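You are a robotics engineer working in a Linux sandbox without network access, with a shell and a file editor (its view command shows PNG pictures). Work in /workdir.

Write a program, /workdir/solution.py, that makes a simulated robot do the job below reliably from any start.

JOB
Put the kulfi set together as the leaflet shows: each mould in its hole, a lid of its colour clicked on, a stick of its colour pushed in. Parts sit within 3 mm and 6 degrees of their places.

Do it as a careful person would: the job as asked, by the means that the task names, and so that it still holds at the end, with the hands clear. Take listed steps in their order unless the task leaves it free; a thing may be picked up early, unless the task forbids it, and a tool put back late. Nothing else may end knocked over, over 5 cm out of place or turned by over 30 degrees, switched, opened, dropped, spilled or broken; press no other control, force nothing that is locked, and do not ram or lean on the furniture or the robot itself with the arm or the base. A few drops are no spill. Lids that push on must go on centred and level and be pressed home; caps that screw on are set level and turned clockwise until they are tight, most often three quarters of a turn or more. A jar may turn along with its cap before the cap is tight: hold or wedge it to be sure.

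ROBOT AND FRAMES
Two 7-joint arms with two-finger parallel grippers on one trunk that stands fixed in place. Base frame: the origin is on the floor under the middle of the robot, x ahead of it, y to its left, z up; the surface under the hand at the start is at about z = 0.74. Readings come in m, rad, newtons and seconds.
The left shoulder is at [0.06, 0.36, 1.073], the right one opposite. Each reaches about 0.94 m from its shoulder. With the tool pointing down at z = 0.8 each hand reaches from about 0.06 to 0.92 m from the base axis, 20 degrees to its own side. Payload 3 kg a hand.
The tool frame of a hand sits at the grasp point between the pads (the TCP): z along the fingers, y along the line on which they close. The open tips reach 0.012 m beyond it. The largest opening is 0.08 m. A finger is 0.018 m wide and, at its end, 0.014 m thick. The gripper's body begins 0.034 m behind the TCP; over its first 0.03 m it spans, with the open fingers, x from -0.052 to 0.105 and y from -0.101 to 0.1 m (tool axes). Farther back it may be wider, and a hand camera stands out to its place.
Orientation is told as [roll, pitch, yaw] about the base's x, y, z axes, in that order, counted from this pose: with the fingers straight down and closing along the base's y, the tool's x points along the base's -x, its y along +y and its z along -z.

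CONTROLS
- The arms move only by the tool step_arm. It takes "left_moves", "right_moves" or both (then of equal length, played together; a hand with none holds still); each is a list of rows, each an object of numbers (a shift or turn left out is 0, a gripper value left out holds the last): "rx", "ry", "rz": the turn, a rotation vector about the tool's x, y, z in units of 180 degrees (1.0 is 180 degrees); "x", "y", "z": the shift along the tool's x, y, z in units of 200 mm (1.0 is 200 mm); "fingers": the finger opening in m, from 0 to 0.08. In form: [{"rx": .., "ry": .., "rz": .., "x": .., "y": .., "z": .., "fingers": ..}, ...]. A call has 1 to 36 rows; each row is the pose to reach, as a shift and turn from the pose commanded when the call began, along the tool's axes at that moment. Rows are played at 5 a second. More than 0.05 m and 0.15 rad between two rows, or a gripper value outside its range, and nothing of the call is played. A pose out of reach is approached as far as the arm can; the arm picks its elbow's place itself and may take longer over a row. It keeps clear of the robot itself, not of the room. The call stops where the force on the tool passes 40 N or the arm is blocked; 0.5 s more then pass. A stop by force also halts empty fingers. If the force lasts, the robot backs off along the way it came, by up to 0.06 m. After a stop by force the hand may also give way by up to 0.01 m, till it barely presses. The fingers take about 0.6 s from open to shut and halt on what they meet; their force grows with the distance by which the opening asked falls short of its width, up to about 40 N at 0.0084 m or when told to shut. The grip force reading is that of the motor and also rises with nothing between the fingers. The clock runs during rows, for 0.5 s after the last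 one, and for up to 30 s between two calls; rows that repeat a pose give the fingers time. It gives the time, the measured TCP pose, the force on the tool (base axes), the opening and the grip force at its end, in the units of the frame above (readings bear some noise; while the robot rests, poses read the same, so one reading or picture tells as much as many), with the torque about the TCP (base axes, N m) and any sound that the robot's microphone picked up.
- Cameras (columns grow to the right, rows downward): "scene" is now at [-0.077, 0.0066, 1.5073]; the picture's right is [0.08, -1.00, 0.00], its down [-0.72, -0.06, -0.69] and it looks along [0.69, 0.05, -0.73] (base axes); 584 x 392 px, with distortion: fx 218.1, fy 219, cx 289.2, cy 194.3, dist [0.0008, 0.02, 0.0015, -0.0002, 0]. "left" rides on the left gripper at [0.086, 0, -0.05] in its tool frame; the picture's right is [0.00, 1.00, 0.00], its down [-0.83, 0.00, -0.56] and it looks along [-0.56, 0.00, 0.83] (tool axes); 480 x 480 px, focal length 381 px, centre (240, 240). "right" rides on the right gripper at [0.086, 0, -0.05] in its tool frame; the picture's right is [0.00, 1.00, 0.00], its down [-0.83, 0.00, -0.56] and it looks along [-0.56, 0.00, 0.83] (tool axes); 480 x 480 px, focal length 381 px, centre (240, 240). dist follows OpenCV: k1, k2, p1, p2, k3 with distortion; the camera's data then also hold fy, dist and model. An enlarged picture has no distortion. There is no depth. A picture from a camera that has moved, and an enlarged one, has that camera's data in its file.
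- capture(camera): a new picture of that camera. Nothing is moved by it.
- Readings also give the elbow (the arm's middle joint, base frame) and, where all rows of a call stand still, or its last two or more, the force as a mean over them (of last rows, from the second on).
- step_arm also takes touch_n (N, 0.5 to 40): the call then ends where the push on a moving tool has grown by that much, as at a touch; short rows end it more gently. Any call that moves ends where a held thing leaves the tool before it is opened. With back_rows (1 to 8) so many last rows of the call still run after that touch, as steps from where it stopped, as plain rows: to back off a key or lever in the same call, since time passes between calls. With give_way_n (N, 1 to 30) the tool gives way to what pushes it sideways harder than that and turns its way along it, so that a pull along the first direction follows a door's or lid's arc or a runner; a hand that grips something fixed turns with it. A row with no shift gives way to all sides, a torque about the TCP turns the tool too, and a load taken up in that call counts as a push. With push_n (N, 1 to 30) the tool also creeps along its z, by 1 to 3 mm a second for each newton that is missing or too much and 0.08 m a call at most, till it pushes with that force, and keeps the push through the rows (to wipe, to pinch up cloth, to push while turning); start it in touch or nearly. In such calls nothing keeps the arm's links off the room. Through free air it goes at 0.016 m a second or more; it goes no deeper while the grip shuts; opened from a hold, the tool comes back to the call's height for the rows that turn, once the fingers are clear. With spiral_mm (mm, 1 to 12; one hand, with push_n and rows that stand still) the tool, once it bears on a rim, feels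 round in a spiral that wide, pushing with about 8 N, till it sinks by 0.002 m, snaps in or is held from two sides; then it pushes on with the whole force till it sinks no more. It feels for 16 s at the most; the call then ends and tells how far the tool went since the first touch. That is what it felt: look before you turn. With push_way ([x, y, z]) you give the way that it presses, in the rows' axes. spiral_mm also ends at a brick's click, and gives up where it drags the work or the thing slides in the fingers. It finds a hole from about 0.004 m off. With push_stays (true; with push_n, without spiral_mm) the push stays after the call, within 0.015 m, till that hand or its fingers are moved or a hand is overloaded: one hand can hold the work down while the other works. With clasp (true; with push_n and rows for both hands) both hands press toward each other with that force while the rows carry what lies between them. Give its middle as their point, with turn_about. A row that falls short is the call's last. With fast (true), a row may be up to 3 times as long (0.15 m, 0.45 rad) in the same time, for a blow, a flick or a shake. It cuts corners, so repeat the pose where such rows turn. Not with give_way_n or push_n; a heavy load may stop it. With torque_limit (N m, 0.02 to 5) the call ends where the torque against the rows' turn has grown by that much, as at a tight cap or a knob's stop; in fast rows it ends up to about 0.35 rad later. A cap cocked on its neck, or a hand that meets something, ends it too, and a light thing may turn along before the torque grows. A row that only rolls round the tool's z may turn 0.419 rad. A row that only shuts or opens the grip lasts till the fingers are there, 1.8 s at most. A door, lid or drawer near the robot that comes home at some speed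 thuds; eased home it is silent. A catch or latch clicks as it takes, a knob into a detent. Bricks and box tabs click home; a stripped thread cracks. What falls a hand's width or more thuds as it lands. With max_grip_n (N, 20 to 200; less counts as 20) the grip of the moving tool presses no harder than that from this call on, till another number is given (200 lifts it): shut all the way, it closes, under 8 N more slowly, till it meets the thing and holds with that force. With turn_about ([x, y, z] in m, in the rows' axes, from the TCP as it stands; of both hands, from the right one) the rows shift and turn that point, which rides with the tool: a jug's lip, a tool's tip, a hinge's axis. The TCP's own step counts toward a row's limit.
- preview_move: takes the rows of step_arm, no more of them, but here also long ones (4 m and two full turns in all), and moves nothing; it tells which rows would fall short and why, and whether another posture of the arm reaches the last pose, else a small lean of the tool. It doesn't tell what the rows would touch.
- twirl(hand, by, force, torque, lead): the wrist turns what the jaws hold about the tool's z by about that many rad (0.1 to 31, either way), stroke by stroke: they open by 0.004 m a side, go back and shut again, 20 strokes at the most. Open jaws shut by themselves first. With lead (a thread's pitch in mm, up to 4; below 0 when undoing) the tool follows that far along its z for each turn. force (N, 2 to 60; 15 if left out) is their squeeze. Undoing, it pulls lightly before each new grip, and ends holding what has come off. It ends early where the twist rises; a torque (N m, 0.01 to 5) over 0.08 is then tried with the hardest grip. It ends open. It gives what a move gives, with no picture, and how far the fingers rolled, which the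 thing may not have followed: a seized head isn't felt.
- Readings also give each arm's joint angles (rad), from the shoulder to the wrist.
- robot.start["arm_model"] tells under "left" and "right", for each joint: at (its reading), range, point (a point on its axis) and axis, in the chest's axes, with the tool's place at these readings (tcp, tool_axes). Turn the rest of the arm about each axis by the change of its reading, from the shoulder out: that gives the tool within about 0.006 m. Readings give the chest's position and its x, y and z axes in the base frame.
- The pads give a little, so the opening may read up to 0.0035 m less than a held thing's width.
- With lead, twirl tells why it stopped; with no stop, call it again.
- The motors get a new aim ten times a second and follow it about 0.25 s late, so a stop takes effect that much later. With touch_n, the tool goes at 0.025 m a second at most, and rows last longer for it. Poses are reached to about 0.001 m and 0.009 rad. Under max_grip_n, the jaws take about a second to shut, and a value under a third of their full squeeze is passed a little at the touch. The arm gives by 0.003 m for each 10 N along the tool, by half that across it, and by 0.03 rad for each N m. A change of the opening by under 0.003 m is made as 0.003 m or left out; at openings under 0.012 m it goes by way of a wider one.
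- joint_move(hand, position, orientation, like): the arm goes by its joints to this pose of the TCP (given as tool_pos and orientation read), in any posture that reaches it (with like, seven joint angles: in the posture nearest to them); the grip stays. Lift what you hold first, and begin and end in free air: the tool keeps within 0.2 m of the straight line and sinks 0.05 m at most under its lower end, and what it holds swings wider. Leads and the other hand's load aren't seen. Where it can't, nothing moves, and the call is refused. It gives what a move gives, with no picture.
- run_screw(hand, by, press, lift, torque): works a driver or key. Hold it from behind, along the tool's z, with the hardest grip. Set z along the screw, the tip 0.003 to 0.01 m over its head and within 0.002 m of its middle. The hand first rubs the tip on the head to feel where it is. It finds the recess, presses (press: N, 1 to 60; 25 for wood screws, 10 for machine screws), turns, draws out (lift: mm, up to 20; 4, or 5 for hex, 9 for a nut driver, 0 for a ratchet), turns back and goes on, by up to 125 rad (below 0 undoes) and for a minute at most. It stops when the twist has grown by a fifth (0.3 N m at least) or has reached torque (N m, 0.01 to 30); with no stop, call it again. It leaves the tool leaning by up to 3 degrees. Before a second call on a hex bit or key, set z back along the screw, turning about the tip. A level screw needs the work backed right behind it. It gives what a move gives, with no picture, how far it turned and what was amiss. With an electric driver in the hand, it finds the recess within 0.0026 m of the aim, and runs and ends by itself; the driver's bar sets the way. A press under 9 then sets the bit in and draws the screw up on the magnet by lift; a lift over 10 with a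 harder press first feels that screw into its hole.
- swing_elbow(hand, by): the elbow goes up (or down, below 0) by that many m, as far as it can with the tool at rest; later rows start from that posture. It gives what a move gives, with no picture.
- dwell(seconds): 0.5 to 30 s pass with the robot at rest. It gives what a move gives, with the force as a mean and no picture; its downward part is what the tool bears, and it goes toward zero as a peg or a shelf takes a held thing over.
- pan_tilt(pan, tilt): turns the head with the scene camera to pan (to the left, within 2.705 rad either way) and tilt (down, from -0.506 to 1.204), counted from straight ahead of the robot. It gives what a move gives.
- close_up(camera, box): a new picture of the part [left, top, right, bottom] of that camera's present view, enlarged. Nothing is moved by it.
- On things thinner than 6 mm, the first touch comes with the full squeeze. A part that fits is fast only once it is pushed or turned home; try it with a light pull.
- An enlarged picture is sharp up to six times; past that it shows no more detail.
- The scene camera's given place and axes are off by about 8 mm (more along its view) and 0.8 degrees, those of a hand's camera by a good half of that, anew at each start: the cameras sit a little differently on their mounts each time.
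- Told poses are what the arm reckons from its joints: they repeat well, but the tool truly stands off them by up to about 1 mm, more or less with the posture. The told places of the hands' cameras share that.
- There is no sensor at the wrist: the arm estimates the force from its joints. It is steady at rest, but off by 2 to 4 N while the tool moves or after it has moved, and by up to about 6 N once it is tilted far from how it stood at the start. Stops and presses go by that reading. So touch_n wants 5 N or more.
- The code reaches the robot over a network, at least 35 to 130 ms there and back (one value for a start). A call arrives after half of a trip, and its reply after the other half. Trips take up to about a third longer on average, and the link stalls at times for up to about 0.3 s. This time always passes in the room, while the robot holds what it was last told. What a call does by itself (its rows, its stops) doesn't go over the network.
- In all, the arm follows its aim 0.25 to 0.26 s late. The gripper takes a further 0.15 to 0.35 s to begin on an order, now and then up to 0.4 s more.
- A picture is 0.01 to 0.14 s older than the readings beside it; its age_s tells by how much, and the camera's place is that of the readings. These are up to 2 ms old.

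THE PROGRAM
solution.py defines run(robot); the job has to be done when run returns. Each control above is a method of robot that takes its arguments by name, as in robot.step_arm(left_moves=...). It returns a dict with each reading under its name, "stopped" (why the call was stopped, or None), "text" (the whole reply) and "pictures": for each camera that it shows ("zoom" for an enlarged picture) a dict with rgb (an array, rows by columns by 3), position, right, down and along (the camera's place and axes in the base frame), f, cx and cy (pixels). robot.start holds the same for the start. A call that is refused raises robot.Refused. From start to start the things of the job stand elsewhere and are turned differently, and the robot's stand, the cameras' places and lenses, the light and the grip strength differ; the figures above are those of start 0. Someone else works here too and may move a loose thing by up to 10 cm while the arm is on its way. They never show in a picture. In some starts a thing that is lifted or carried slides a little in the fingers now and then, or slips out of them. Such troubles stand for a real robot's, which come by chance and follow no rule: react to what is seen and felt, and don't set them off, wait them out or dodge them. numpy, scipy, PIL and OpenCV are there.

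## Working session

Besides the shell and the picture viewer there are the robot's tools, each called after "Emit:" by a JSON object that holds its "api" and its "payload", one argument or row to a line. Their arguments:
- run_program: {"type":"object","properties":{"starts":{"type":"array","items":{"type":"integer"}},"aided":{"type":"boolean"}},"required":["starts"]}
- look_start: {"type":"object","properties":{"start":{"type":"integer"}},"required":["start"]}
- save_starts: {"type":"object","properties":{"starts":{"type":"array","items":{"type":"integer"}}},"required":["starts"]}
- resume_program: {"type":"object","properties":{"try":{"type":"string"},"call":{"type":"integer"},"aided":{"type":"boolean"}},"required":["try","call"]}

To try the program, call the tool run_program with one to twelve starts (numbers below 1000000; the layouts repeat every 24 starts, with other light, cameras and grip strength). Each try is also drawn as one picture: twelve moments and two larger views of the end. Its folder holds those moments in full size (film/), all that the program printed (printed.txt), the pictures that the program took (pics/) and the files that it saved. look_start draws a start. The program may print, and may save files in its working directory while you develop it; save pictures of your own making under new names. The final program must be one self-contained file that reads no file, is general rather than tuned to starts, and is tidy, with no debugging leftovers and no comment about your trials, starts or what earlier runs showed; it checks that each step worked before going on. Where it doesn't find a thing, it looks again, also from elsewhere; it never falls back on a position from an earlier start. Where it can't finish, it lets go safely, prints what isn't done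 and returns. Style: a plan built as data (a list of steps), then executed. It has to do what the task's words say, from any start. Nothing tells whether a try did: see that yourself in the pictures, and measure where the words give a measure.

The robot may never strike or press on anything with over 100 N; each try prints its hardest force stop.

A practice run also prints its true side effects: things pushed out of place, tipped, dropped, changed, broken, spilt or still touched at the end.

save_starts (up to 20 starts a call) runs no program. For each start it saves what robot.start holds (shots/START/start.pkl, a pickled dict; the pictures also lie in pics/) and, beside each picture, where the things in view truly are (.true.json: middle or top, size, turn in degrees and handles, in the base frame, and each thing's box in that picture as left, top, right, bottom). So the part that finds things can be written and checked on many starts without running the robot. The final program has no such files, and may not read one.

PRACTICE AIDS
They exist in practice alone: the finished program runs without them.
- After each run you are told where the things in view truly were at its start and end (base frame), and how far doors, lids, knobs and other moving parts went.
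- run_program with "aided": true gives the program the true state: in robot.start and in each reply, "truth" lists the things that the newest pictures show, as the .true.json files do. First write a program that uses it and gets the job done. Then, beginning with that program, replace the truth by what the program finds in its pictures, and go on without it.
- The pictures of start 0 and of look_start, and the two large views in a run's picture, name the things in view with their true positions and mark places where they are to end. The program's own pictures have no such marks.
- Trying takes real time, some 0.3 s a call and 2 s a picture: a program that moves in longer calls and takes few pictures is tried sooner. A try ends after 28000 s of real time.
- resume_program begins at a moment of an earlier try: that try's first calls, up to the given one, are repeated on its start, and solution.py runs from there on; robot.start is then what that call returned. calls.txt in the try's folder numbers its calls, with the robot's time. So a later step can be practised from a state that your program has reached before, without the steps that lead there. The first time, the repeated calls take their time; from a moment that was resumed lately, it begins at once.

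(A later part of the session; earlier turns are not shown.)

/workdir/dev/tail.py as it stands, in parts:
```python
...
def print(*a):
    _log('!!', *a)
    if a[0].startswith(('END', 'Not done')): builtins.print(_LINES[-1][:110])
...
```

Emit:
{"api": "resume_program", "payload": {
  "try": "067_start256",
  "call": 295,
  "aided": true
}}

```text
start 256: the program ran to its end; ended at 541 s after 2 calls; force stops 0; side effects: kulfi lid red is still touched; picture: runs/069_start256/film.png
truly, at the start (base frame, m): kulfi stand middle [0.805, 0.171, 0.765], turned -14.0 degrees; red mould middle [0.518, 0.199, 0.78], turned 55.0 degrees; red stick middle [0.602, 0.075, 0.791], turned -90.0 degrees; yellow mould middle [0.753, 0.448, 0.78], turned 176.0 degrees; yellow stick middle [0.601, 0.21, 0.791], turned -90.0 degrees; green mould middle [0.831, 0.359, 0.78], turned -44.0 degrees; green stick middle [0.602, 0.03, 0.791], turned -90.0 degrees; blue mould middle [0.623, 0.41, 0.78], turned 25.0 degrees; blue stick middle [0.602, 0.12, 0.791], turned -90.0 degrees; pink mould middle [0.938, 0.469, 0.78], turned 137.0 degrees; pink stick middle [0.602, -0.015, 0.791], turned -90.0 degrees; purple mould middle [0.727, 0.625, 0.78], turned -72.0 degrees; purple stick middle [0.601, 0.165, 0.791], turned -90.0 degrees; red lid middle [0.872, -0.263, 0.749], turned 156.0 degrees; yellow lid middle [0.639, -0.215, 0.749], turned 164.0 degrees; green lid middle [0.743, -0.02, 0.749], turned 50.0 degrees
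truly, at the end (base frame, m): kulfi stand middle [0.731, 0.006, 0.765], turned -94.0 degrees; red mould middle [0.77, 0.074, 0.788], turned 27.0 degrees; red stick middle [0.602, 0.075, 0.791], turned -90.0 degrees; yellow mould middle [0.766, 0.004, 0.788], turned 175.0 degrees; yellow stick middle [0.601, 0.21, 0.791], turned -90.0 degrees; green mould middle [0.761, -0.066, 0.788], turned -67.0 degrees; green stick middle [0.602, 0.03, 0.791], turned -90.0 degrees; blue mould middle [0.701, 0.078, 0.788], turned 15.0 degrees; blue stick middle [0.602, 0.12, 0.791], turned -90.0 degrees; pink mould middle [0.695, 0.009, 0.788], turned 117.0 degrees; pink stick middle [0.602, -0.015, 0.791], turned -90.0 degrees; purple mould middle [0.691, -0.062, 0.788], turned -101.0 degrees; purple stick middle [0.601, 0.165, 0.791], turned -90.0 degrees; red lid middle [0.872, -0.263, 0.749], turned 156.0 degrees; yellow lid middle [0.766, 0.004, 0.829], turned 145.0 degrees; green lid middle [0.761, -0.066, 0.829], turned 25.0 degrees
{'right_tool_pos': [0.8722, -0.2629, 0.7552], 'right_orientation': [0.003, -0.353, -0.002], 'right_contact_force': [-0.2, 0.6, 1.5], 'right_ft_torque': [0.01, -0.11, 0.05], 'right_finger_gap': 0.0639, 'right_finger_force': 0.0, 'right_elbow': [0.383, -0.3331, 1.1149]}
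[0.872, -0.2637, 0.7549] [-0.1, 1.0, 1.1] 0.0639
clock: 541.0
left_tool_pos: [0.3606, 0.5501, 1.12]
left_orientation: [-0.002, 0.002, 0.0]
left_contact_force: [-1.3, 0.6, -1.8]
left_mean force: [-1.29, 0.71, -1.76]
left_ft_torque: [0.05, -0.21, -0.14]
left_finger_gap: 0.0496
left_finger_force: 0.1
left_joint angles: [-0.777, -0.648, 0.18, 2.543, 0.115, 1.243, -0.67]
left_elbow: [-0.0201, 0.261, 1.374]
right_tool_pos: [0.872, -0.2632, 0.7549]
right_orientation: [0.003, -0.345, -0.01]
right_contact_force: [-0.7, 1.5, 0.4]
right_mean force: [-0.49, 1.14, 0.44]
right_ft_torque: [-0.15, -0.06, -0.1]
right_finger_gap: 0.049
right_finger_force: 31.5
right_joint angles: [0.063, 1.192, 0.084, 1.107, -0.216, 0.508, 0.262]
right_elbow: [0.383, -0.332
```

```bash
cd /workdir; cp dev/solution_v14.py solution.py
```

```text
(no output)
```

```bash
cd /workdir; cp dev/solution_v14.py solution.py; cat >> solution.py <<'E'

def run(robot):
    s = robot.start
    print({k: s[k] for k in s if (k.startswith('right_') and 'joint' not in k) or k in ('stopped', 'clock', 'heard')})
    print([(t['name'], t['centre']) for t in s.get('truth') or [] if t['name'] == 'red lid'])
E
```

```text
(no output)
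```

Emit:
{"api": "resume_program", "payload": {
  "try": "067_start256",
  "call": 298,
  "aided": true
}}

```text
start 256: the program ran to its end; ended at 541 s after 0 calls; force stops 1, the hardest at 40 N; side effects: none; picture: runs/070_start256/film.png
truly, at the start (base frame, m): kulfi stand middle [0.805, 0.171, 0.765], turned -14.0 degrees; red mould middle [0.518, 0.199, 0.78], turned 55.0 degrees; red stick middle [0.602, 0.075, 0.791], turned -90.0 degrees; yellow mould middle [0.753, 0.448, 0.78], turned 176.0 degrees; yellow stick middle [0.601, 0.21, 0.791], turned -90.0 degrees; green mould middle [0.831, 0.359, 0.78], turned -44.0 degrees; green stick middle [0.602, 0.03, 0.791], turned -90.0 degrees; blue mould middle [0.623, 0.41, 0.78], turned 25.0 degrees; blue stick middle [0.602, 0.12, 0.791], turned -90.0 degrees; pink mould middle [0.938, 0.469, 0.78], turned 137.0 degrees; pink stick middle [0.602, -0.015, 0.791], turned -90.0 degrees; purple mould middle [0.727, 0.625, 0.78], turned -72.0 degrees; purple stick middle [0.601, 0.165, 0.791], turned -90.0 degrees; red lid middle [0.872, -0.263, 0.749], turned 156.0 degrees; yellow lid middle [0.639, -0.215, 0.749], turned 164.0 degrees; green lid middle [0.743, -0.02, 0.749], turned 50.0 degrees
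truly, at the end (base frame, m): kulfi stand middle [0.731, 0.006, 0.765], turned -94.0 degrees; red mould middle [0.77, 0.074, 0.788], turned 27.0 degrees; red stick middle [0.602, 0.075, 0.791], turned -90.0 degrees; yellow mould middle [0.766, 0.004, 0.788], turned 175.0 degrees; yellow stick middle [0.601, 0.21, 0.791], turned -90.0 degrees; green mould middle [0.761, -0.066, 0.788], turned -67.0 degrees; green stick middle [0.602, 0.03, 0.791], turned -90.0 degrees; blue mould middle [0.701, 0.078, 0.788], turned 15.0 degrees; blue stick middle [0.602, 0.12, 0.791], turned -90.0 degrees; pink mould middle [0.695, 0.009, 0.788], turned 117.0 degrees; pink stick middle [0.602, -0.015, 0.791], turned -90.0 degrees; purple mould middle [0.691, -0.062, 0.788], turned -101.0 degrees; purple stick middle [0.601, 0.165, 0.791], turned -90.0 degrees; red lid middle [0.872, -0.264, 0.749], turned 156.0 degrees; yellow lid middle [0.766, 0.004, 0.829], turned 145.0 degrees; green lid middle [0.761, -0.066, 0.829], turned 25.0 degrees
{'stopped': None, 'clock': 541.1, 'right_tool_pos': [0.8719, -0.2645, 0.8723], 'right_orientation': [0.0, -0.344, -0.007], 'right_contact_force': [0.9, 0.2, 0.7], 'right_ft_torque': [0.14, 0.07, -0.07], 'right_finger_gap': 0.049, 'right_finger_force': 0.0, 'right_elbow': [0.363, -0.3371, 1.1919]}
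[('red lid', [0.872, -0.264, 0.749])]
```

```bash
cd /workdir; cp dev/solution_v14.py solution.py; sed -n 272,312p runs/067_start256/calls.txt | awk '{printf "%s:%s:%s ", $1,$2,substr($4,1,4)}'
```

```text
272:499.9:step 273:503.8:step 274:503.9:capt 275:505.9:step 276:505.9:capt 277:507.8:step 278:509.4:step 279:509.4:capt 280:513.9:step 281:514.0:capt 282:516.8:step 283:519.7:step 284:519.8:capt 285:521.9:step 286:525.5:step 287:526.6:step 288:527.6:step 289:527.6:capt 290:531.1:step 291:531.2:capt 292:532.3:step 293:536.3:step 294:536.4:capt 295:538.3:step 296:538.3:capt 297:539.5:step 298:541.1:step 299:541.1:capt 300:546.0:step 301:546.1:capt 302:550.5:step 303:556.2:step 304:557.1:step 305:558.7:step 306:562.7:step 307:562.7:capt 308:565.2:step 309:565.2:capt 310:567.3:step 311:567.3:capt 312:569.8:step 
```

```bash
cd /workdir; cp dev/solution_v14.py solution.py; cat >> solution.py <<'E'

def run(robot):
    s = robot.start
    print({k: s[k] for k in s if (k.startswith('right_')) or k in ('stopped', 'clock', 'heard')})
    print(s['text'][-500:])
    r = robot.dwell(seconds=0.5); print(r['right_tool_pos'], r['right_contact_force'], r['right_finger_gap'], r['right_finger_force'])
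    r = robot.step_arm(right_moves=[{"fingers": 0.0}], max_grip_n=200); print(r['stopped'], r['right_tool_pos'], r['right_contact_force'], r['right_finger_gap'], r['right_finger_force'])
E
```

```text
(no output)
```

Emit:
{"api": "resume_program", "payload": {
  "try": "067_start256",
  "call": 297,
  "aided": true
}}

```text
start 256: the program ran to its end; ended at 542 s after 2 calls; force stops 1, the hardest at 40 N; side effects: kulfi lid red is still touched; picture: runs/071_start256/film.png
truly, at the start (base frame, m): kulfi stand middle [0.805, 0.171, 0.765], turned -14.0 degrees; red mould middle [0.518, 0.199, 0.78], turned 55.0 degrees; red stick middle [0.602, 0.075, 0.791], turned -90.0 degrees; yellow mould middle [0.753, 0.448, 0.78], turned 176.0 degrees; yellow stick middle [0.601, 0.21, 0.791], turned -90.0 degrees; green mould middle [0.831, 0.359, 0.78], turned -44.0 degrees; green stick middle [0.602, 0.03, 0.791], turned -90.0 degrees; blue mould middle [0.623, 0.41, 0.78], turned 25.0 degrees; blue stick middle [0.602, 0.12, 0.791], turned -90.0 degrees; pink mould middle [0.938, 0.469, 0.78], turned 137.0 degrees; pink stick middle [0.602, -0.015, 0.791], turned -90.0 degrees; purple mould middle [0.727, 0.625, 0.78], turned -72.0 degrees; purple stick middle [0.601, 0.165, 0.791], turned -90.0 degrees; red lid middle [0.872, -0.263, 0.749], turned 156.0 degrees; yellow lid middle [0.639, -0.215, 0.749], turned 164.0 degrees; green lid middle [0.743, -0.02, 0.749], turned 50.0 degrees
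truly, at the end (base frame, m): kulfi stand middle [0.731, 0.006, 0.765], turned -94.0 degrees; red mould middle [0.77, 0.074, 0.788], turned 27.0 degrees; red stick middle [0.602, 0.075, 0.791], turned -90.0 degrees; yellow mould middle [0.766, 0.004, 0.788], turned 175.0 degrees; yellow stick middle [0.601, 0.21, 0.791], turned -90.0 degrees; green mould middle [0.761, -0.066, 0.788], turned -67.0 degrees; green stick middle [0.602, 0.03, 0.791], turned -90.0 degrees; blue mould middle [0.701, 0.078, 0.788], turned 15.0 degrees; blue stick middle [0.602, 0.12, 0.791], turned -90.0 degrees; pink mould middle [0.695, 0.009, 0.788], turned 117.0 degrees; pink stick middle [0.602, -0.015, 0.791], turned -90.0 degrees; purple mould middle [0.691, -0.062, 0.788], turned -101.0 degrees; purple stick middle [0.601, 0.165, 0.791], turned -90.0 degrees; red lid middle [0.872, -0.264, 0.749], turned 157.0 degrees; yellow lid middle [0.766, 0.004, 0.829], turned 145.0 degrees; green lid middle [0.761, -0.066, 0.829], turned 25.0 degrees
{'stopped': 'stopped in row 1 (right hand): the force on the tool passed its limit at 40 N (the readings are from after the stop); the commanded pose is now the measured one', 'clock': 539.5, 'right_tool_pos': [0.8719, -0.2641, 0.7548], 'right_orientation': [0.002, -0.346, -0.009], 'right_contact_force': [-0.2, -0.6, 2.2], 'right_mean force': [-0.83, 0.59, 2.11], 'right_ft_torque': [0.23, 0.14, 0.02], 'right_finger_gap': 0.049, 'right_finger_force': 31.9, 'right_joint angles': [0.063, 1.19, 0.082, 1.108, -0.216, 0.508, 0.262], 'right_elbow': [0.3831, -0.333, 1.1139]}
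oint angles: [0.063, 1.19, 0.082, 1.108, -0.216, 0.508, 0.262]
right_elbow: [0.3831, -0.333, 1.1139]
right joints allow a turn about the tool's z of: [2.094, -4.189]
chest position: [0.0002, -0.0001, 1.0729]
chest axes: [[1.0, 0.0, 0.0], [0.0, 1.0, 0.0], [0.0, 0.0, 1.0]]
head pan, tilt: [0.079, 0.798]
stops so far: 1, the hardest at 40 N
stopped in row 1 (right hand): the force on the tool passed its limit at 40 N (the readings are from after the stop); the commanded pose is now the measured one
[0.8719, -0.264, 0.7547] [-0.2, -0.3, 2.3] 0.0496 2.1
None [0.8719, -0.264, 0.7547] [-0.2, -0.3, 2.4] 0.049 29.8
```

```bash
cd /workdir; cp dev/solution_v14.py solution.py; grep -l "40 N\|force on the tool" runs/*/log.txt | head
```

```text
runs/016_start5/log.txt
runs/023_start21/log.txt
runs/031_start66/log.txt
runs/036_start80/log.txt
runs/037_start83/log.txt
```

```bash
cd /workdir && cmp solution.py dev/solution_v14.py && echo same && grep -n "def fingers" -A28 src/c_arms.py && grep -n "def _play" -A45 src/c_arms.py && cat dev/build.sh
```

```text
same
162:    def fingers(self, opening, force=200):
163-        self._play([{"fingers": opening}], max_grip_n=force)
164-
165-    def follow(self, poses, step=0.045, fingers=None, **options):
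166-        """Moves in straight lines through the poses; tells why it stopped, or None."""
167-        self.heard = ""
168-        for _ in range(MOST_CALLS):
169-            line = subdivided([self.pose] + poses, step)
170-            count = next((k for k, pose in enumerate(line[:36]) if length(self.pose.turn_to(pose)) > 2.8), 36)
171-            rows, poses = [], line[count:]
172-            for pose in line[:count]:
173-                values = np.r_[(pose.at - self.pose.at) @ self.pose.axes / 0.2, self.pose.turn_to(pose) / np.pi]
174-                rows.append(dict(zip(("x", "y", "z", "rx", "ry", "rz"), values.tolist())))
175-                if fingers is not None:
176-                    rows[-1]["fingers"] = fingers
177-            stopped = self._play(rows, **options)
178-            if stopped or not poses:
179-                return stopped
180-        return "does not follow"
181-
182-    def go(self, poses, **options):
183-        """Follows the poses and makes sure that the last is reached."""
184-        goal = poses[-1]
185-        for _ in range(3):
186-            stopped = self.follow(poses, **options)
187-            if stopped:
188-                raise Moved(f"the {self.side} hand {stopped}")
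189-            if length(goal.at - self.pose.at) < 0.004 and length(self.pose.turn_to(goal)) < 0.015:
190-                return
68:    def _play(self, rows, **options):
69-        return self._note(self.robot.step_arm(**{f"{self.side}_moves": rows}, **options))
70-
71-    def _note(self, reply):
72-        self._read(reply)
73-        self.heard += str(reply.get("heard") or "")
74-        if self.load and abs(self.gap - self.grasp.width) > 0.007:
75-            name, self.load = self.load.name, None
76-            raise Moved(f"the {name} slipped out of the fingers")
77-        return reply["stopped"]
78-
79-    @property
80-    def held(self):
81-        return self.pose.to_base(self.load)
82-
83-    def look(self, scene):
84-        picture = self.robot.capture(camera=self.side)["pictures"][self.side]
85-        view = View(picture, self.mount, self.gap, scene, self.load)
86-        self.pose = view.tool
87-        self.bias = Pose(self.pose.at - self.reading.at, self.pose.axes @ self.reading.axes.T)
88-        return view
89-
90-    def measure_load(self, view):
91-        """Measures how the part sits in the fingers, also after it has slid or turned there.
92-
93-        How far a slim part is from the camera shows poorly, so at first it may only slide along its axis.
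94-        """
95-        held, across = self.held, self.pose.axes[:, 1]
96-        frame = np.array([np.cross(across, held.axis), across, held.axis]).T
97-        pivot = (self.pose.at - held.foot) @ held.axis
98-        for ahead in (0.005,) if held.kind == "lid" else (0.0, 0.005):
99-            slack = [ahead, 0.002, 0.005, 0.03, 0.2, 0]
100-            guesses = []
101-            for slide, angle in itertools.product((0, 0.005, 0.010), np.linspace(-0.4, 0.4, 5)):
102-                axes = turn(across * angle) @ held.axes
103-                guesses.append(replace(held, foot=held.at(pivot) - slide * UP - pivot * axes[:, 2], axes=axes))
104-            stayed = fit([held], [view], slack, (0.002, 0.0015, 0.001, 0.001), frame, pivot)[0]
105-            moved = fit(guesses, [view], slack, (0.008, 0.006, 0.003, 0.0015, 0.001), frame, pivot)
106-            best = max([stayed] + moved, key=lambda guess: snugness(guess, [view]) + 0.03 * (guess is stayed))
107-            if best.support > SURE:
108-                self.load, view.held = self.pose.to_tool(best), best
109-                return
110-        raise Trouble(f"the {held.name} does not show in the fingers")
111-
112-    def spare_reach(self, at, axes):
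113-        along = axes[..., 2]
#!/bin/bash
cd /workdir
cat src/[a-z]_*.py > solution.py
if [ "$1" = dev ]; then cat dev/tail.py >> solution.py; fi
python -m py_compile solution.py && wc -l solution.py
```

```bash
cd /workdir && grep -n "\.fingers(" src/*.py && sed -n 1,70p src/c_arms.py && sed -n 190,330p src/c_arms.py
```

```text
src/e_job.py:289:        hand.fingers(0.0 if grasp.margin > 0 else 2 * SPREAD, GRIP_FORCE[part.kind])
src/e_job.py:291:            hand.fingers(grasp.opening())
src/e_job.py:302:        hand.fingers(hand.grasp.opening(NARROW))
src/e_job.py:390:        hand.fingers(0.08)
src/e_job.py:399:        hand.fingers(0.0)
src/e_job.py:550:        hand.fingers(0.0)
src/e_job.py:552:            hand.fingers(STAND_OPENING)
src/e_job.py:559:            hand.fingers(STAND_OPENING)
# ---------------------------------------------------------------- the arms

WRIST_BACK, WRIST_ASIDE, ARM_LENGTH = 0.207, 0.088, 0.719
WRIST_RADIUS = 0.070                # of its housing, with some to spare
ROLL_RANGE = 2.865                  # of the wrist, either way from its middle
WOUND = 0.4                         # rad; an upper arm that has turned more about itself is turned back
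TOUCH = 7.0                         # N
MOST_CALLS = 12                     # that one move may take


def tool_axes(yaw, tilt=0.0, roll=0.0):
    """The fingers point down, tilted toward the heading `yaw`; the camera trails behind them."""
    angles = np.stack(np.broadcast_arrays(yaw, -np.asarray(tilt), roll), -1)
    turns = Rotation.from_euler("ZYX", angles.reshape(-1, 3)).as_matrix()
    return turns.reshape(*angles.shape, 3) @ DOWN


def finger_cloud(opening):
    boxes = [lattice((-0.0095, 0.0095), (0.0, 0.0145), (-0.007, 0.012)),
             lattice((-0.0105, 0.0105), (0.018, 0.018), (-0.016, -0.016)),
             lattice((-0.0105, 0.0105), (0.016, 0.026), (-0.034, -0.026))]
    finger = np.vstack(boxes) + [0, opening / 2, 0]
    return np.vstack([finger, finger * [1, -1, 1]])


BODY_CLOUD = np.vstack([
    lattice((-0.021, 0.021), (-0.102, 0.102), (-0.034, -0.034)),
    *[lattice((x, x), (-0.102, 0.102), (z, z)) for x in (-0.032, 0.032) for z in (-0.06, -0.09)],
    lattice((-0.052, -0.030), (-0.018, 0.018), (-0.044, -0.044)),
    lattice((-0.052, -0.052), (-0.018, 0.018), (-0.086, -0.055)),
    lattice((0.032, 0.096), (-0.016, 0.016), (-0.047, -0.047)),
    lattice((0.108, 0.108), (-0.016, 0.016), (-0.088, -0.058)),
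    circle(0.048, -0.11, 20), circle(0.06, -0.16, 20), circle(0.06, -0.22, 20)])


def subdivided(poses, step):
    """The straight lines through the poses in short steps, without the first pose."""
    line = []
    for start, end in zip(poses, poses[1:]):
        twist = start.turn_to(end)
        count = int(max(length(end.at - start.at) / step, length(twist) / 0.14)) + 1
        line += [Pose(start.at + (end.at - start.at) * share, start.axes @ turn(twist * share))
                 for share in np.arange(1, count + 1) / count]
    return line


class Hand:
    def __init__(self, robot, side):
        self.robot, self.side = robot, side
        self.sign = 1 if side == "left" else -1
        self.shoulder = np.array([0.06, 0.36 * self.sign, 1.073])
        self.mount = np.zeros(6)
        self.load = None   # the part that it holds, in the tool's axes
        self.grasp = None   # by which it was taken
        self.heard = ""
        self.setbacks = []   # the poses at which a step went wrong
        self.mishaps = 0   # how many of them came with the present load
        self.bias = Pose(np.zeros(3), np.eye(3))   # from the pose that is read to that of the last picture
        self._read(robot.start)

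    def _read(self, reply):
        axes = Rotation.from_euler("xyz", reply[f"{self.side}_orientation"]).as_matrix() @ DOWN
        self.reading = Pose(np.array(reply[f"{self.side}_tool_pos"], float), axes)
        self.pose = Pose(self.reading.at + self.bias.at, self.bias.axes @ axes)
        self.gap = reply[f"{self.side}_finger_gap"]
        self.joints = reply[f"{self.side}_joint angles"]

    def _play(self, rows, **options):
        return self._note(self.robot.step_arm(**{f"{self.side}_moves": rows}, **options))

                return
            poses = [goal]
        if length(goal.at - self.pose.at) > 0.008:
            raise Trouble(f"the {self.side} hand fell short of its goal")

    def lower(self, goal):
        """Feels its way down to the goal, and stays just clear of what it meets there."""
        if length((goal.at - self.pose.at)[:2]) > 0.006:
            self.go([goal.at_height(self.pose.at[2])])
        if self.follow([goal], touch_n=TOUCH):
            if self.pose.at[2] - goal.at[2] > 0.003:
                raise Moved(f"the {self.side} hand met something on its way down")
            self.follow([self.pose.shifted(0.001 * UP)])

    def over(self, pose, floor):
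        """The pose, raised till the hand and its load are above the floor."""
        cloud = np.vstack([finger_cloud(0.08), BODY_CLOUD, *(pieces(self.load) if self.load else [])])
        wrist = self.wrist(pose.at, pose.axes)[:, 2] - WRIST_RADIUS
        return pose.shifted(UP * max(0, floor - min(pose.at[2] + (cloud @ pose.axes[2]).min(), wrist.min())))

    def travel(self, goal, things, fingers=None):
        """Rises above the things, goes across and comes down at the goal."""
        floor = floor_over(things)
        ends, turning = [], []
        for pose in (self.pose, goal):
            yaw, tilt, roll = pose.angles()
            at, easy = self.over(pose, floor).at, self.easy_yaw(pose.at)
            out = (at - self.shoulder) * [1, 1, 0]
            ends.append(np.r_[at, easy + wrap(yaw - easy), tilt, roll])
            turning.append(np.r_[at - unit(out) * max(0, length(out) - 0.73), ends[-1][3], 0, 0])
        for marks in (ends, [ends[0], *turning, ends[1]]):   # straight, or by where it turns freely
            line = []
            for start, end in zip(marks, marks[1:]):
                count = int(max(length(end[:3] - start[:3]) / 0.04, length(end[3:] - start[3:]) / 0.13)) + 1
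                line += [self.over(Pose(mark[:3], tool_axes(*mark[3:])), floor)
                         for mark in np.linspace(start, end, count + 1)[bool(line):]]
            at, axes = np.array([pose.at for pose in line]), np.array([pose.axes for pose in line])
            ease = np.minimum(self.spare_reach(at, axes), self.room(at, axes, things))
            if ease.min() > min(0.02, ease[0], ease[-1]) - 0.002:
                break
        self.go([line[0]] + line + [line[-1], goal], fingers=fingers)

    def placing(self, goal, axes):
        """The pose, turned little from `axes`, that brings the load to the goal."""
        axes = swing(axes @ self.load.axis, goal.axis) @ axes
        return Pose(goal.foot - axes @ self.load.foot, axes)
```

```bash
cd /workdir && cat src/e_job.py
```

```text
# ---------------------------------------------------------------- looking at the table

# Views of the whole table, for the left hand: the camera's x and y, the yaw and the tilt (degrees).
SURVEY = [(0.46, 0.00, 0, -14), (0.62, 0.06, 0, -2), (0.62, 0.15, 10, -14), (0.62, 0.34, 0, -14),
          (0.50, 0.50, -10, -14), (0.44, 0.26, 0, -14)]
# Views round a point: yaw and tilt (degrees), how far to miss it (ahead, left), the tool's height.
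ROUND_VIEWS = [(-70, 0, -0.03, 0, 0.15), (-30, -20, 0, 0.04, 0.16), (0, 12, -0.05, -0.03, 0.15),
               (35, -20, 0.02, -0.03, 0.19), (70, 0, 0, 0.03, 0.14), (0, 0, -0.06, 0, 0.21)]
IN_SEAT = [0.0007, 0.0007, 0.004, 0.02, 0.02, 0]
KINDS = list(SHAPES)


class Bench:
    """What is known of the table, and the ways to find it out."""

    def __init__(self, robot):
        self.robot = robot
        self.hands = [Hand(robot, "left"), Hand(robot, "right")]
        self.stand = self.rack = self.leaflet = None
        self.colours = []               # of the holes, in the order of HOLES
        self.parts = {}                 # those in sight that no hand holds, by kind and colour
        self.home = set()
        self.spots = np.zeros((0, 3))   # places on the table where a part may be put down
        self.busy = self.hands[0]       # the hand that was last sent somewhere
        self.surveys = 0
        self.surveyed = False           # nothing has been touched since the last survey

    def things(self, but=None):
        things = [self.stand, self.rack, self.leaflet, *self.parts.values()]
        return [thing for thing in things if thing and thing.key != but]

    def loose(self, *kinds):
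        return [part for key, part in self.parts.items() if key not in self.home and part.kind in kinds]

    def round_seat(self, key):
        """The things that a hand has to keep clear of when it fits the part."""
        return [thing for thing in self.things(but=key) if thing.colour != key[1] or thing.key not in self.home]

    def holder(self):
        return next((hand for hand in self.hands if hand.load), None)

    def seat(self, key):
        kind, colour = key
        foot = self.stand.to_base(np.r_[HOLES[self.colours.index(colour)], SEATED_FOOT[kind]])
        return Thing(kind, colour, foot, sunk=0.0 if kind == "lid" else ENTRY[kind])

    def stands_in_seat(self, key):
        """Whether the part has entered its seat, so that it only wants pressing."""
        if key not in self.parts or key in self.home or self.parts[key].lean > FALLEN:
            return False
        off = self.parts[key].foot - self.seat(key).foot
        return length(off[:2]) < 0.005 and off[2] < ENTRY[key[0]] / 2

    def count_home(self, key):
        self.home.add(key)
        self.parts[key] = self.seat(key)

    def set_stand(self, stand):
        self.stand = replace(stand, foot=np.r_[stand.foot[:2], TABLE], axes=turn(UP * stand.yaw))
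        self.parts.update({key: self.seat(key) for key in self.home})

    def face_stand(self):
        """The empty stand is alike both ways round: the leaflet's top row is to go to its far side."""
        if not self.home and self.stand.axes[0, 1] < 0:
            self.set_stand(replace(self.stand, axes=turn(UP * np.pi) @ self.stand.axes))

    def park(self, hand):
        """Takes a hand out of the way; with a load it stays over the table."""
        rest = np.array([0.36, 0.55 * hand.sign, 1.12])
        if hand.load:
            rest = self.spots[length(self.spots - [0.6, 0.48 * hand.sign, TABLE]).argmin()] + 0.26 * UP
        if length(hand.pose.at - rest) > 0.02:
            hand.travel(Pose(rest, DOWN), self.things())
            if hand.winding > WOUND:
                hand.unwind()

    def travel(self, hand, goal, fingers=None):
        self.park(self.hands[hand is self.hands[0]])
        if hand.winding > 1.4:
            self.park(hand)
        self.busy = hand
        hand.travel(goal, self.things(), fingers)

    def look(self, hand):
        return hand.look(self.things())

    def survey(self):
        """Pictures of the whole table, each time from somewhat else."""
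        ahead, lift = [(0.0, 0), (0.04, 6), (-0.04, -8)][self.surveys % 3]
        self.surveys += 1
        views = []
        for hand in sorted(self.hands, key=lambda hand: -hand.pose.at[0]):
            for x, y, yaw, tilt in SURVEY:
                axes = tool_axes(np.radians(yaw) * hand.sign, np.radians(tilt + lift))
                camera = np.array([x + ahead, 0.02 + y * hand.sign, 1.21])
                self.travel(hand, hand.in_reach(Pose(camera - axes @ CAMERA_AT, axes)), None if hand.load else 0.08)
                views.append(hand.look([]))
        return views

    def look_round(self, point, hand=None):
        """Close pictures of a point from several sides."""
        hand = hand or min(self.hands, key=lambda hand: length(point - hand.shoulder) + 0.15 * bool(hand.load))
        views = []
        for yaw, tilt, ahead, left, height in ROUND_VIEWS:
            yaw = np.clip(np.radians(yaw), *(hand.easy_yaw(point) + np.radians([-120, 120])))
            axes = tool_axes(yaw, np.radians(tilt))
            sight, camera = axes @ CAMERA_AXES[:, 2], axes @ CAMERA_AT
            at = point + turn(UP * yaw) @ [ahead, left, 0] - camera
            at += sight * (TABLE + height - at[2]) / sight[2]
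            for back in (0.0, 0.04, 0.08, 0.14):
                pose = hand.over(Pose(at - back * unit(at - hand.shoulder), axes), floor_over(self.things()))
                if min(hand.spare_reach(pose.at, axes), hand.room(pose.at, axes, self.things())) > 0.013:
                    self.travel(hand, pose, None if hand.load else 0.08)
                    views.append(self.look(hand))
                    break
        return views

    def learn_table(self):
        """Calibrates the hand cameras on what they see, reads the leaflet and finds the set."""
        far = self.survey()
        stand = find_stand(far)
        maps = paint_maps(far, [stand])
        parts = [find_upright(key, far, maps) for key in itertools.product(KINDS[:2], COLOURS)]
        parts = [part for part in parts if part]
        if not parts:
            raise Trouble("no parts are in sight")
        close = []
        for hand in self.hands[::-1]:
            nearest = min(parts, key=lambda part: length(part.foot - [0.62, 0.27 * hand.sign, TABLE]))
            close.append(self.look_round(nearest.middle, hand))
        views = far + close[0] + close[1]
        things = fit([stand] + parts, views, resting, (0.012, 0.008, 0.005, 0.003, 0.0015, 0.001), mounts=True)
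        for own in close:
            seen = fit(things, own, resting, (0.003, 0.0015, 0.001, 0.001), mounts=True)
            if sum(thing.support > 0.7 for thing in seen) < 2:
                raise Trouble("the cameras could not be calibrated")

        readings = [reading for reading in map(read_leaflet, views) if reading]
        if not readings or any(colours != readings[0][0] for colours, _ in readings):
            raise Trouble("the leaflet could not be read")
        self.colours, self.leaflet = readings[0]
        self.set_stand(things[0])
        self.parts = {}
        self.find_all(far, KINDS)
        self.spots = find_spots(far, self.things())

    def find_all(self, views, from_afar=("mould", "stick")):
        """Makes sure of everything that is known, and looks for the rest.

        A lid that may have fallen wants a close look: from afar it is alike either way up.
        """
        self.rack = find_rack(views)
        self.find_stand_again(views)
        for view in views:
            view.scene = [self.stand, self.rack]
        for part in fit(self.loose(*KINDS), views, resting) if self.loose(*KINDS) else []:
            self.parts[part.key] = part
            if part.support < SURE:
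                del self.parts[part.key]
        if self.home:
            self.inspect_stand()
        maps = paint_maps(views, self.things())
        for key in self.missing():
            part = key[0] in from_afar and find_upright(key, views, maps)
            if part and part.support > (SURE if key[0] == "stick" else 0.65):
                self.parts[key] = part
        for key in self.missing():
            self.search(key, views)
        self.surveyed = True

    def missing(self):
        held = [hand.load.key for hand in self.hands if hand.load]
        return [key for key in itertools.product(KINDS, COLOURS) if key not in self.parts and key not in held]

    def find_stand_again(self, views):
        """Of its old place and the likeliest new one, either way round, the one that it and its parts bear out."""
        found = find_stand(views)
        options = []
        for stand in (self.stand, found, replace(found, axes=turn(UP * np.pi) @ found.axes)):
            self.set_stand(stand)
            for view in views:
                view.scene = [self.stand] + [self.seat(key) for key in self.home]
            self.set_stand(fit([self.stand], views, resting, (0.003, 0.0015, 0.001))[0])
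            seated = [support(self.seat(key), views, 0.003) for key in self.home]
            options.append((self.stand.support + sum(seated), self.stand))
        evidence, stand = max(options, key=lambda option: option[0])
        self.set_stand(stand)
        self.face_stand()
        if evidence < SURE:
            raise Moved("the stand was not found")

    def inspect_stand(self):
        """Looks at each stack from its top down: which parts are home, and which stand loosely in their seats."""
        views = self.look_round(self.stand.at(0.09))
        self.find_stand_again(views)
        for key in itertools.product(KINDS[::-1], COLOURS):
            seat, lid = self.seat(key), self.parts.get(("lid", key[1]))
            covered = length(lid.foot - seat.at(0.08)) < 0.06 if lid else ("lid", key[1]) in self.missing()
            if (key[0] == "mould" and key in self.home and covered) or key not in self.home.union(self.missing()):
                continue
            for view in views:
                view.scene = [self.stand] + [self.seat(other) for other in self.home]
            guesses = [replace(seat, foot=seat.foot + UP * rise) for rise in (0.0, 0.005, 0.010)]
            part = max(fit(guesses, views, IN_SEAT, (0.003, 0.0015, 0.001)), key=lambda guess: snugness(guess, views))
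            rise = part.foot[2] - seat.foot[2]
            if part.support < SURE or rise > 0.004:
                self.home.discard(key)
                self.parts.pop(key, None)
            if part.support > 0.7 and rise < ENTRY[key[0]] / 2 and key not in self.home:
                self.parts[key] = part

    def search(self, key, views):
        """Looks closely at each unexplained spot of the part's colour."""
        best = None
        for point in find_paint(key[1], views, paint_maps(views, self.things())):
            close = self.look_round(point)
            part = find_fallen(key, point, close, paint_maps(close, self.things()))
            if part and part.support > (best.support if best else 0.7):
                best = part
            if best and best.support > 0.88:
                break
        if best:
            self.parts[key] = best

    def sight(self, hand, thing, needed=True):
        """The thing as a new picture shows it.  Unless it is needed, it may be hidden."""
        view = self.look(hand)
        if not needed and view.shows(np.vstack(pieces(thing)), thing.key).mean() < 0.4:
            return thing
        seen = fit([thing], [view], close_by)[0]
        if seen.support < SURE:
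            raise Moved(f"the {thing.name} is not where it was")
        view.scene = self.things(but=thing.key) + [seen]
        if needed and not self.surveyed and stray_paint(view, seen.middle):
            raise Moved(f"something has come near the {thing.name}")
        return seen

    def measure_seat(self, key, view):
        """Where the part has to go: a mould by the stand, the others by the part that takes them."""
        seat = self.seat(key)
        below = self.stand if key[0] == "mould" else self.seat((KINDS[KINDS.index(key[0]) - 1], key[1]))
        seen = fit([below], [view], close_by)[0]
        if seen.support < SURE:
            raise Moved(f"the {below.name} is not where it was")
        if not self.surveyed and stray_paint(view, seat.middle):
            raise Moved(f"something has come near the seat of the {seat.name}")
        if key[0] == "mould":
            self.set_stand(seen)
        return replace(seat, foot=seen.to_base((seat.foot - below.foot) @ below.axes))


# ---------------------------------------------------------------- handling

GRIP_FORCE = {"mould": 28, "lid": 200, "stick": 200}           # N; 200 is the full squeeze
GIRTH = {"mould": 0.96, "lid": 1.0, "stick": 1.0}              # the thin moulds give in that grip
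PRESS_FORCE = {"mould": 10, "lid": 26, "stick": 14}
LOOK_HEIGHT = {"mould": 0.107, "lid": 0.075, "stick": 0.107}   # of a held part over its seat
EASY = 1.0                                                     # the most that an easy grasp costs
# The leans at which a part may be let go on the table; what lies upside down is first laid on its side.
RESTS = {"mould": np.radians([0, 92.5]), "lid": np.radians([0, 20, 92.5]), "stick": [np.pi / 2]}
# Where a part is tried in turn: off its measured seat, along the hand's heading and across it.
TRIES = 0.001 * np.array([(0, 0), (0, 0), (-1, 0), (1, 0), (0, 1), (0, -1), (-2, 0), (2, 0)])


class Job(Bench):
    """The ways to take parts and to fit them."""

    def backed(self, hand, pose, height):
        """The pose drawn back along the fingers, to where the camera sees its place from above the things."""
        height = max(height, hand.over(pose, floor_over(self.things())).at[2] - pose.at[2])
        return hand.in_reach(pose.shifted(pose.axes[:, 2] * height / pose.axes[2, 2]))

    def rise(self, hand):
        hand.go([hand.over(hand.pose, floor_over(self.things()))], step=0.025)

    def pick(self, grasp):
        hand, pose, part = grasp.hand, grasp.pose, self.parts[grasp.load.key]
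        self.travel(hand, self.backed(hand, pose, 0.09), grasp.opening())
        for stage, height in enumerate((max(heights(part)[1] + 0.028, pose.at[2]), pose.at[2], None)):
            seen = self.sight(hand, part, needed=stage == 0)
            between = (pose.at - part.foot) @ part.axis
            pose = pose.shifted((seen.at(between) - part.at(between)) * [1, 1, 0])
            part = self.parts[part.key] = seen
            if height:
                hand.lower(pose.at_height(height))
        if length((pose.at - hand.pose.at)[:2]) > 0.001:
            hand.lower(pose.at_height(hand.pose.at[2]))
        self.surveyed = False
        hand.fingers(0.0 if grasp.margin > 0 else 2 * SPREAD, GRIP_FORCE[part.kind])
        if not -0.005 < (hand.gap - grasp.width) * np.sign(grasp.margin) < 0.002:
            hand.fingers(grasp.opening())
            raise Moved(f"the fingers did not close on the {part.name}")
< truncated lines 293-299 >
...release(self, hand):
        part, hand.load = replace(hand.held, girth=1.0), None
        self.parts[part.key] = part
        hand.fingers(hand.grasp.opening(NARROW))
        self.rise(hand)

    def put_down(self, transfer):
        """Sets the load down on the table."""
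        hand, goal = transfer.grasp.hand, transfer.goal
        self.travel(hand, self.backed(hand, hand.placing(goal, transfer.axes), 0.09))
        view = self.look(hand)
        hand.measure_load(view)
        if not self.surveyed and stray_paint(view, goal.middle):
            raise Moved(f"something lies where the {goal.name} was to go")
        pose = hand.placing(goal, transfer.axes)
        hand.lower(pose.shifted(0.008 * UP))
        hand.follow([pose.shifted(-0.006 * UP)], step=0.0012, touch_n=TOUCH)
        self.surveyed = False
        self.release(hand)
        self.parts[goal.key] = self.sight(hand, settled(goal))

    def let_go(self, hand):
        """Leaves the load, however it is held, on the freest spot of the table, to be found anew."""
        room = clearance(self.spots, self.things(), 0.14) - 0.1 * length(self.spots - self.stand.foot)
        room -= length((self.spots - hand.shoulder)[:, :2]) > 0.75
        pose = Pose(self.spots[room.argmax()], DOWN)
        self.travel(hand, hand.over(pose, floor_over(self.things())))
        hand.follow([hand.over(pose, TABLE - 0.01)], step=0.01, touch_n=TOUCH)
        key = hand.load.key
        self.release(hand)
        raise Moved(f"the {self.parts.pop(key).name} had to be left in the open")

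    def insert(self, transfer):
        """Lines the load up with its seat, lowers it in, presses it home and looks at it."""
        hand, key = transfer.grasp.hand, transfer.goal.key
        kind = key[0]
        yaw = turn(UP * bearing(transfer.axes[:, 1]))
        for ahead, across in TRIES:
            look = self.backed(hand, hand.placing(self.seat(key), transfer.axes), LOOK_HEIGHT[kind])
            if kind == "stick":   # so that it does not show against its own lid
                look = hand.in_reach(look.shifted(0.035 * yaw[:, 0] * np.sign(yaw[:, 0] @ (hand.shoulder - look.at))))
            self.travel(hand, look)
            view = self.look(hand)
            hand.measure_load(view)
            seat = self.measure_seat(key, view)
            pose = hand.placing(seat, transfer.axes).shifted(yaw @ [across, ahead, 0])
            if angle_between(pose.axes[:, 2], transfer.axes[:, 2]) > 0.1:
                return   # it has turned in the fingers, so the way has to be planned anew
            hover = pose.shifted(UP * (ENTRY[kind] + 0.008))
            hand.go([pose.at_height(hand.pose.at[2])], step=0.02)
            if hand.follow([hover], touch_n=TOUCH):
                continue
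            view = self.look(hand)
            if kind == "lid" and support(view.held, [view]) < SURE:
                continue   # it has slid on the way down
            if hand.follow([hover, hover, pose.shifted(-0.016 * UP)], step=0.01, touch_n=TOUCH):
                if hand.held.foot[2] - seat.foot[2] < ENTRY[kind] / 2:
                    break
        else:
            raise Trouble(f"the {seat.name} does not go in")
        self.surveyed = False
        clicked = self.press(hand, PRESS_FORCE[kind])
        self.release(hand)
        if self.height_over_seat(hand, seat) < 0.0025 and (clicked or kind != "lid"):
            self.count_home(key)

    def height_over_seat(self, hand, part):
        """Looks at a part that has been pressed."""
        part = self.parts[part.key] = fit([part], [self.look(hand)], IN_SEAT)[0]
        if part.support < SURE:
            raise Moved(f"the {part.name} does not show in its seat")
        return part.foot[2] - self.seat(part.key).foot[2]

    @staticmethod
    def press(hand, force):
        """Presses straight down; tells whether a click has been heard."""
        heard = hand.heard
        hand.follow([hand.pose.shifted(-0.03 * UP)], step=0.0015, touch_n=force)
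        return "snap" in heard + hand.heard

    def press_from_above(self, part):
        """Presses a part home with the shut fingertips."""
        best = cheapest(touches(self.hands, part, part.at(HEIGHT[part.kind]), TILTS[::2], self.things(but=part.key)))
        if not best:
            raise Trouble(f"no hand can press the {part.name}")
        hand = best.hand
        self.travel(hand, self.backed(hand, best.pose, 0.06), 0.0)
        seen = self.sight(hand, part)
        hand.lower(best.pose.shifted(seen.foot - part.foot + 0.006 * UP))
        self.press(hand, PRESS_FORCE[part.kind] + 6)
        self.rise(hand)
        hand.fingers(0.08)
        if self.height_over_seat(hand, replace(seen, foot=np.r_[seen.foot[:2], self.seat(part.key).foot[2]])) < 0.004:
            self.count_home(part.key)

    def drag(self, drag):
        """Sets the shut fingertips on a part and slides it along; it has to be found anew."""
        hand, pose, part = drag.touch.hand, drag.touch.pose, self.parts[drag.touch.load.key]
        self.travel(hand, self.backed(hand, pose, 0.09), 0.08)
        pose = pose.shifted((self.sight(hand, part).middle - part.middle) * [1, 1, 0])
        hand.fingers(0.0)
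        hand.lower(pose.at_height(heights(part)[1] + 0.025))
        self.surveyed = False
        del self.parts[part.key]
        if hand.follow([pose.shifted(-0.02 * UP)], step=0.002, touch_n=TOUCH):
            pressed = hand.pose.shifted(-0.0025 * UP)
            hand.follow([pressed] * 3 + [pressed.shifted(drag.shift)], step=0.005, touch_n=3 * TOUCH)
        self.rise(hand)
        raise Moved(f"the {part.name} had to be pushed")

    def shove(self, drag):
        """Pushes the stand along with the open fingers; it has to be found anew."""
        hand, pose = drag.touch.hand, drag.touch.pose
        self.travel(hand, self.backed(hand, pose, 0.06), 0.08)
        hand.lower(pose)
        self.surveyed = False
        hand.follow([pose.shifted(drag.shift)], step=0.005, touch_n=2 * TOUCH)
        back = hand.pose.shifted(-RUN_UP * unit(drag.shift))
        self.set_stand(back.to_base(drag.touch.load))
        hand.go([back], step=0.005)
        self.rise(hand)
        raise Moved("the stand had to be pushed aside")

    # ------------------------------------------------------------ choosing the way

    def grasps(self, key, things, ways=grasps):
        hand = self.holder()
        if hand:
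            return [replace(hand.grasp, cost=0.0, pose=hand.pose, load=hand.load)]
        if key not in self.parts:
            raise Moved(f"the {key[1]} {key[0]} is not in sight")
        snug = [replace(thing, girth=0.88) if thing.key in self.home else thing for thing in things]
        for near in (things, snug):   # if need be, the seated parts give way a little
            found = [grasp for hand in self.hands for grasp in ways(hand, self.parts[key], near)]
            if found:
                break
        return found

    def detour(self, key, future=()):
        """The easiest transfer to a free spot of the table from where the part can go on."""
        things = self.things(but=key)
        options = self.grasps(key, things)
        if not options:
            return None
        later = things + list(future)
        room = clearance(self.spots, later, 0.14)
        spans = np.array([length((self.spots - hand.shoulder)[:, :2]) for hand in self.hands])
        found = []
        for lean in RESTS[key[0]]:
            if any(found) or (key in self.parts and lean > max(RESTS[key[0]][0], self.parts[key].lean - 0.3)):
                break
            for hand, span in zip(self.hands, spans):
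                own = [grasp for grasp in options if grasp.hand is hand]
                merit = room - 0.3 * (spans.max(0) - 0.76).clip(0) - 0.3 * (span - 0.7).clip(0)
                merit[(span > 0.77) | (room < RADIUS[key[0]] + 0.025)] = -np.inf
                for _ in range(4 if own else 0):
                    spot = self.spots[merit.argmax()]
                    there = np.isfinite(merit.max()) and best_transfer(own, leaning(key, spot, lean), things)
                    if there:
                        again = [grasp for other in self.hands for grasp in grasps(other, settled(there.goal), later)]
                        then = (leaning(key, spot, RESTS[key[0]][-2]) if lean > np.pi / 2 else
                                leaning(key, spot, 0) if future else self.seat(key))
                        onward = best_transfer(again, then, self.round_seat(key))
                        found.append(onward and replace(there, cost=there.cost + onward.cost + 1))
                    merit[length(self.spots - spot) < 0.07] = -np.inf
        return cheapest(found)

    def move_aside(self, key, future=()):
        for _ in range(2):
            transfer = self.detour(key, future)
            if not transfer:
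                self.bring_out(key)
                raise Trouble(f"found no way to move the {key[1]} {key[0]} aside")
            if self.holder():
                return self.put_down(transfer)
            self.pick(transfer.grasp)

    def make_way(self, parts, gone, coming):
        """Moves aside those of the parts that are far harder to take once things have gone and come."""
        for part in parts:
            now = self.things(but=part.key)
            then = [thing for thing in now if thing.key not in gone]
            then += [thing for thing in coming if thing.key != part.key]
            easiest = [min((grasp.cost for grasp in self.grasps(part.key, things)), default=np.inf)
                       for things in (now, then)]
            if easiest[1] > max(EASY, easiest[0] + 0.5) and self.detour(part.key, coming):
                self.move_aside(part.key, coming)
            elif np.isinf(easiest[1]):
                self.bring_out(part.key)

    def free_hands(self, but=None):
        """Puts down what is held; the part `but` is kept if it shows in the fingers and gives little trouble."""
        hand = self.holder()
        if not hand:
            return
        self.park(hand)
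        try:
            hand.measure_load(self.look(hand))
        except Trouble:
            self.let_go(hand)
        if hand.mishaps > 3:
            self.let_go(hand)
        if hand.load.key != but:
            transfer = self.detour(hand.load.key)
            self.put_down(transfer) if transfer else self.let_go(hand)

    def bring_out(self, key):
        """For a lid or a fallen part with no planned way: gets it into the open, or the stand away from it."""
        part, things = self.parts.get(key) or self.holder().held, self.things(but=key)
        if part.kind != "lid" and part.lean < FALLEN:
            return
        grasp = cheapest(self.grasps(key, things))
        if not grasp and part.kind == "lid":
            grasp = cheapest(self.grasps(key, things, rough_grasps))
        if grasp:
            if not self.holder():
                self.pick(grasp)
            self.let_go(grasp.hand)
        pushes = [best_drag(self.hands, part, things) if part.kind == "lid" else
                  abs(part.axis[2]) < 0.25 and best_slide(self.hands, part, things, self.spots)]
        if self.home and not on_stand(part, self.stand):
            pushes.append(best_shove(self.hands, self.stand, part, things, self.spots))
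        push = cheapest(pushes)
        if push:
            self.drag(push) if push is pushes[0] else self.shove(push)

    # ------------------------------------------------------------ the steps

    def draw_stand_near(self):
        """Brings the stand to where both hands reach its holes, if they do not already."""
        self.free_hands()
        fixtures = [self.rack, self.leaflet] + self.loose("stick")
        for _ in range(len(self.parts)):
            shift, twist, blocking = plan_stand(self.stand, self.hands, fixtures, self.loose("mould", "lid"))
            way = [replace(self.stand, foot=foot, axes=turn(UP * yaw))
                   for foot, yaw in zip(*stand_way(self.stand, shift, twist))][2::2]
            if not blocking:
                break
            self.move_aside(blocking[0].key, way)
        if length(shift) + abs(twist) < 1e-6:
            return
        self.make_way(self.loose("mould", "lid"), [], way)
        hand, poses = plan_stand_grasp(self.stand, shift, twist, self.hands, self.things(but=self.stand.key))
        held = poses[0].to_tool(self.stand)
        self.travel(hand, self.backed(hand, poses[0], 0.10), STAND_OPENING)
        stand = self.stand
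        for height in (0.03, 0.0):
            stand = self.sight(hand, stand)
            axes = stand.axes @ held.axes.T
            hand.lower(Pose(stand.foot - axes @ held.foot, axes).at_height(poses[0].at[2] + height))
        self.surveyed = False
        hand.fingers(0.0)
        if not 0.029 < hand.gap < 0.040:
            hand.fingers(STAND_OPENING)
            raise Moved("the fingers did not close on the stand")
        try:
            hand.go([pose.shifted(0.004 * UP) for pose in [hand.pose] + poses[1:]], step=0.015)
            hand.follow([hand.pose.shifted(-0.012 * UP)], step=0.0015, touch_n=TOUCH)
        finally:
            self.set_stand(hand.pose.to_base(held))
            hand.fingers(STAND_OPENING)
        hand.go([hand.pose.shifted(0.1 * UP)], step=0.025)
        self.set_stand(self.sight(hand, self.stand))
        self.face_stand()

    def clear_stand(self):
        """Moves away the parts that the filled stand would keep the hands from."""
        self.free_hands()
        moulds, lids = ([self.seat((kind, colour)) for colour in self.colours] for kind in KINDS[:2])
        self.make_way(self.loose("lid"), [mould.key for mould in moulds], moulds + lids)
        self.make_way(self.loose("mould"), [], moulds)

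    def assemble(self, kind, colour):
        key = kind, colour
        self.free_hands(but=key)
        for _ in range(12):
            if self.stands_in_seat(key):
                self.press_from_above(self.parts[key])
            if key in self.home:
                return
            direct = best_transfer(self.grasps(key, self.things(but=key)), self.seat(key), self.round_seat(key))
            transfer = direct if direct and direct.cost < 2.0 else cheapest([direct, self.detour(key)])
            if not transfer:
                self.bring_out(key)
                break
            if not self.holder():
                self.pick(transfer.grasp)
            elif transfer is direct:
                self.insert(transfer)
            else:
                self.put_down(transfer)
        raise Trouble(f"found no way to bring the {colour} {kind} to its seat")

    def check_set(self):
        """Looks the finished set over from all round."""
        count = len(self.home)
        self.inspect_stand()
        if len(self.home) < count:
            raise Moved("a part is no longer in its seat")

    def withdraw(self):
        self.free_hands()
        for hand in self.hands:
            self.park(hand)
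```

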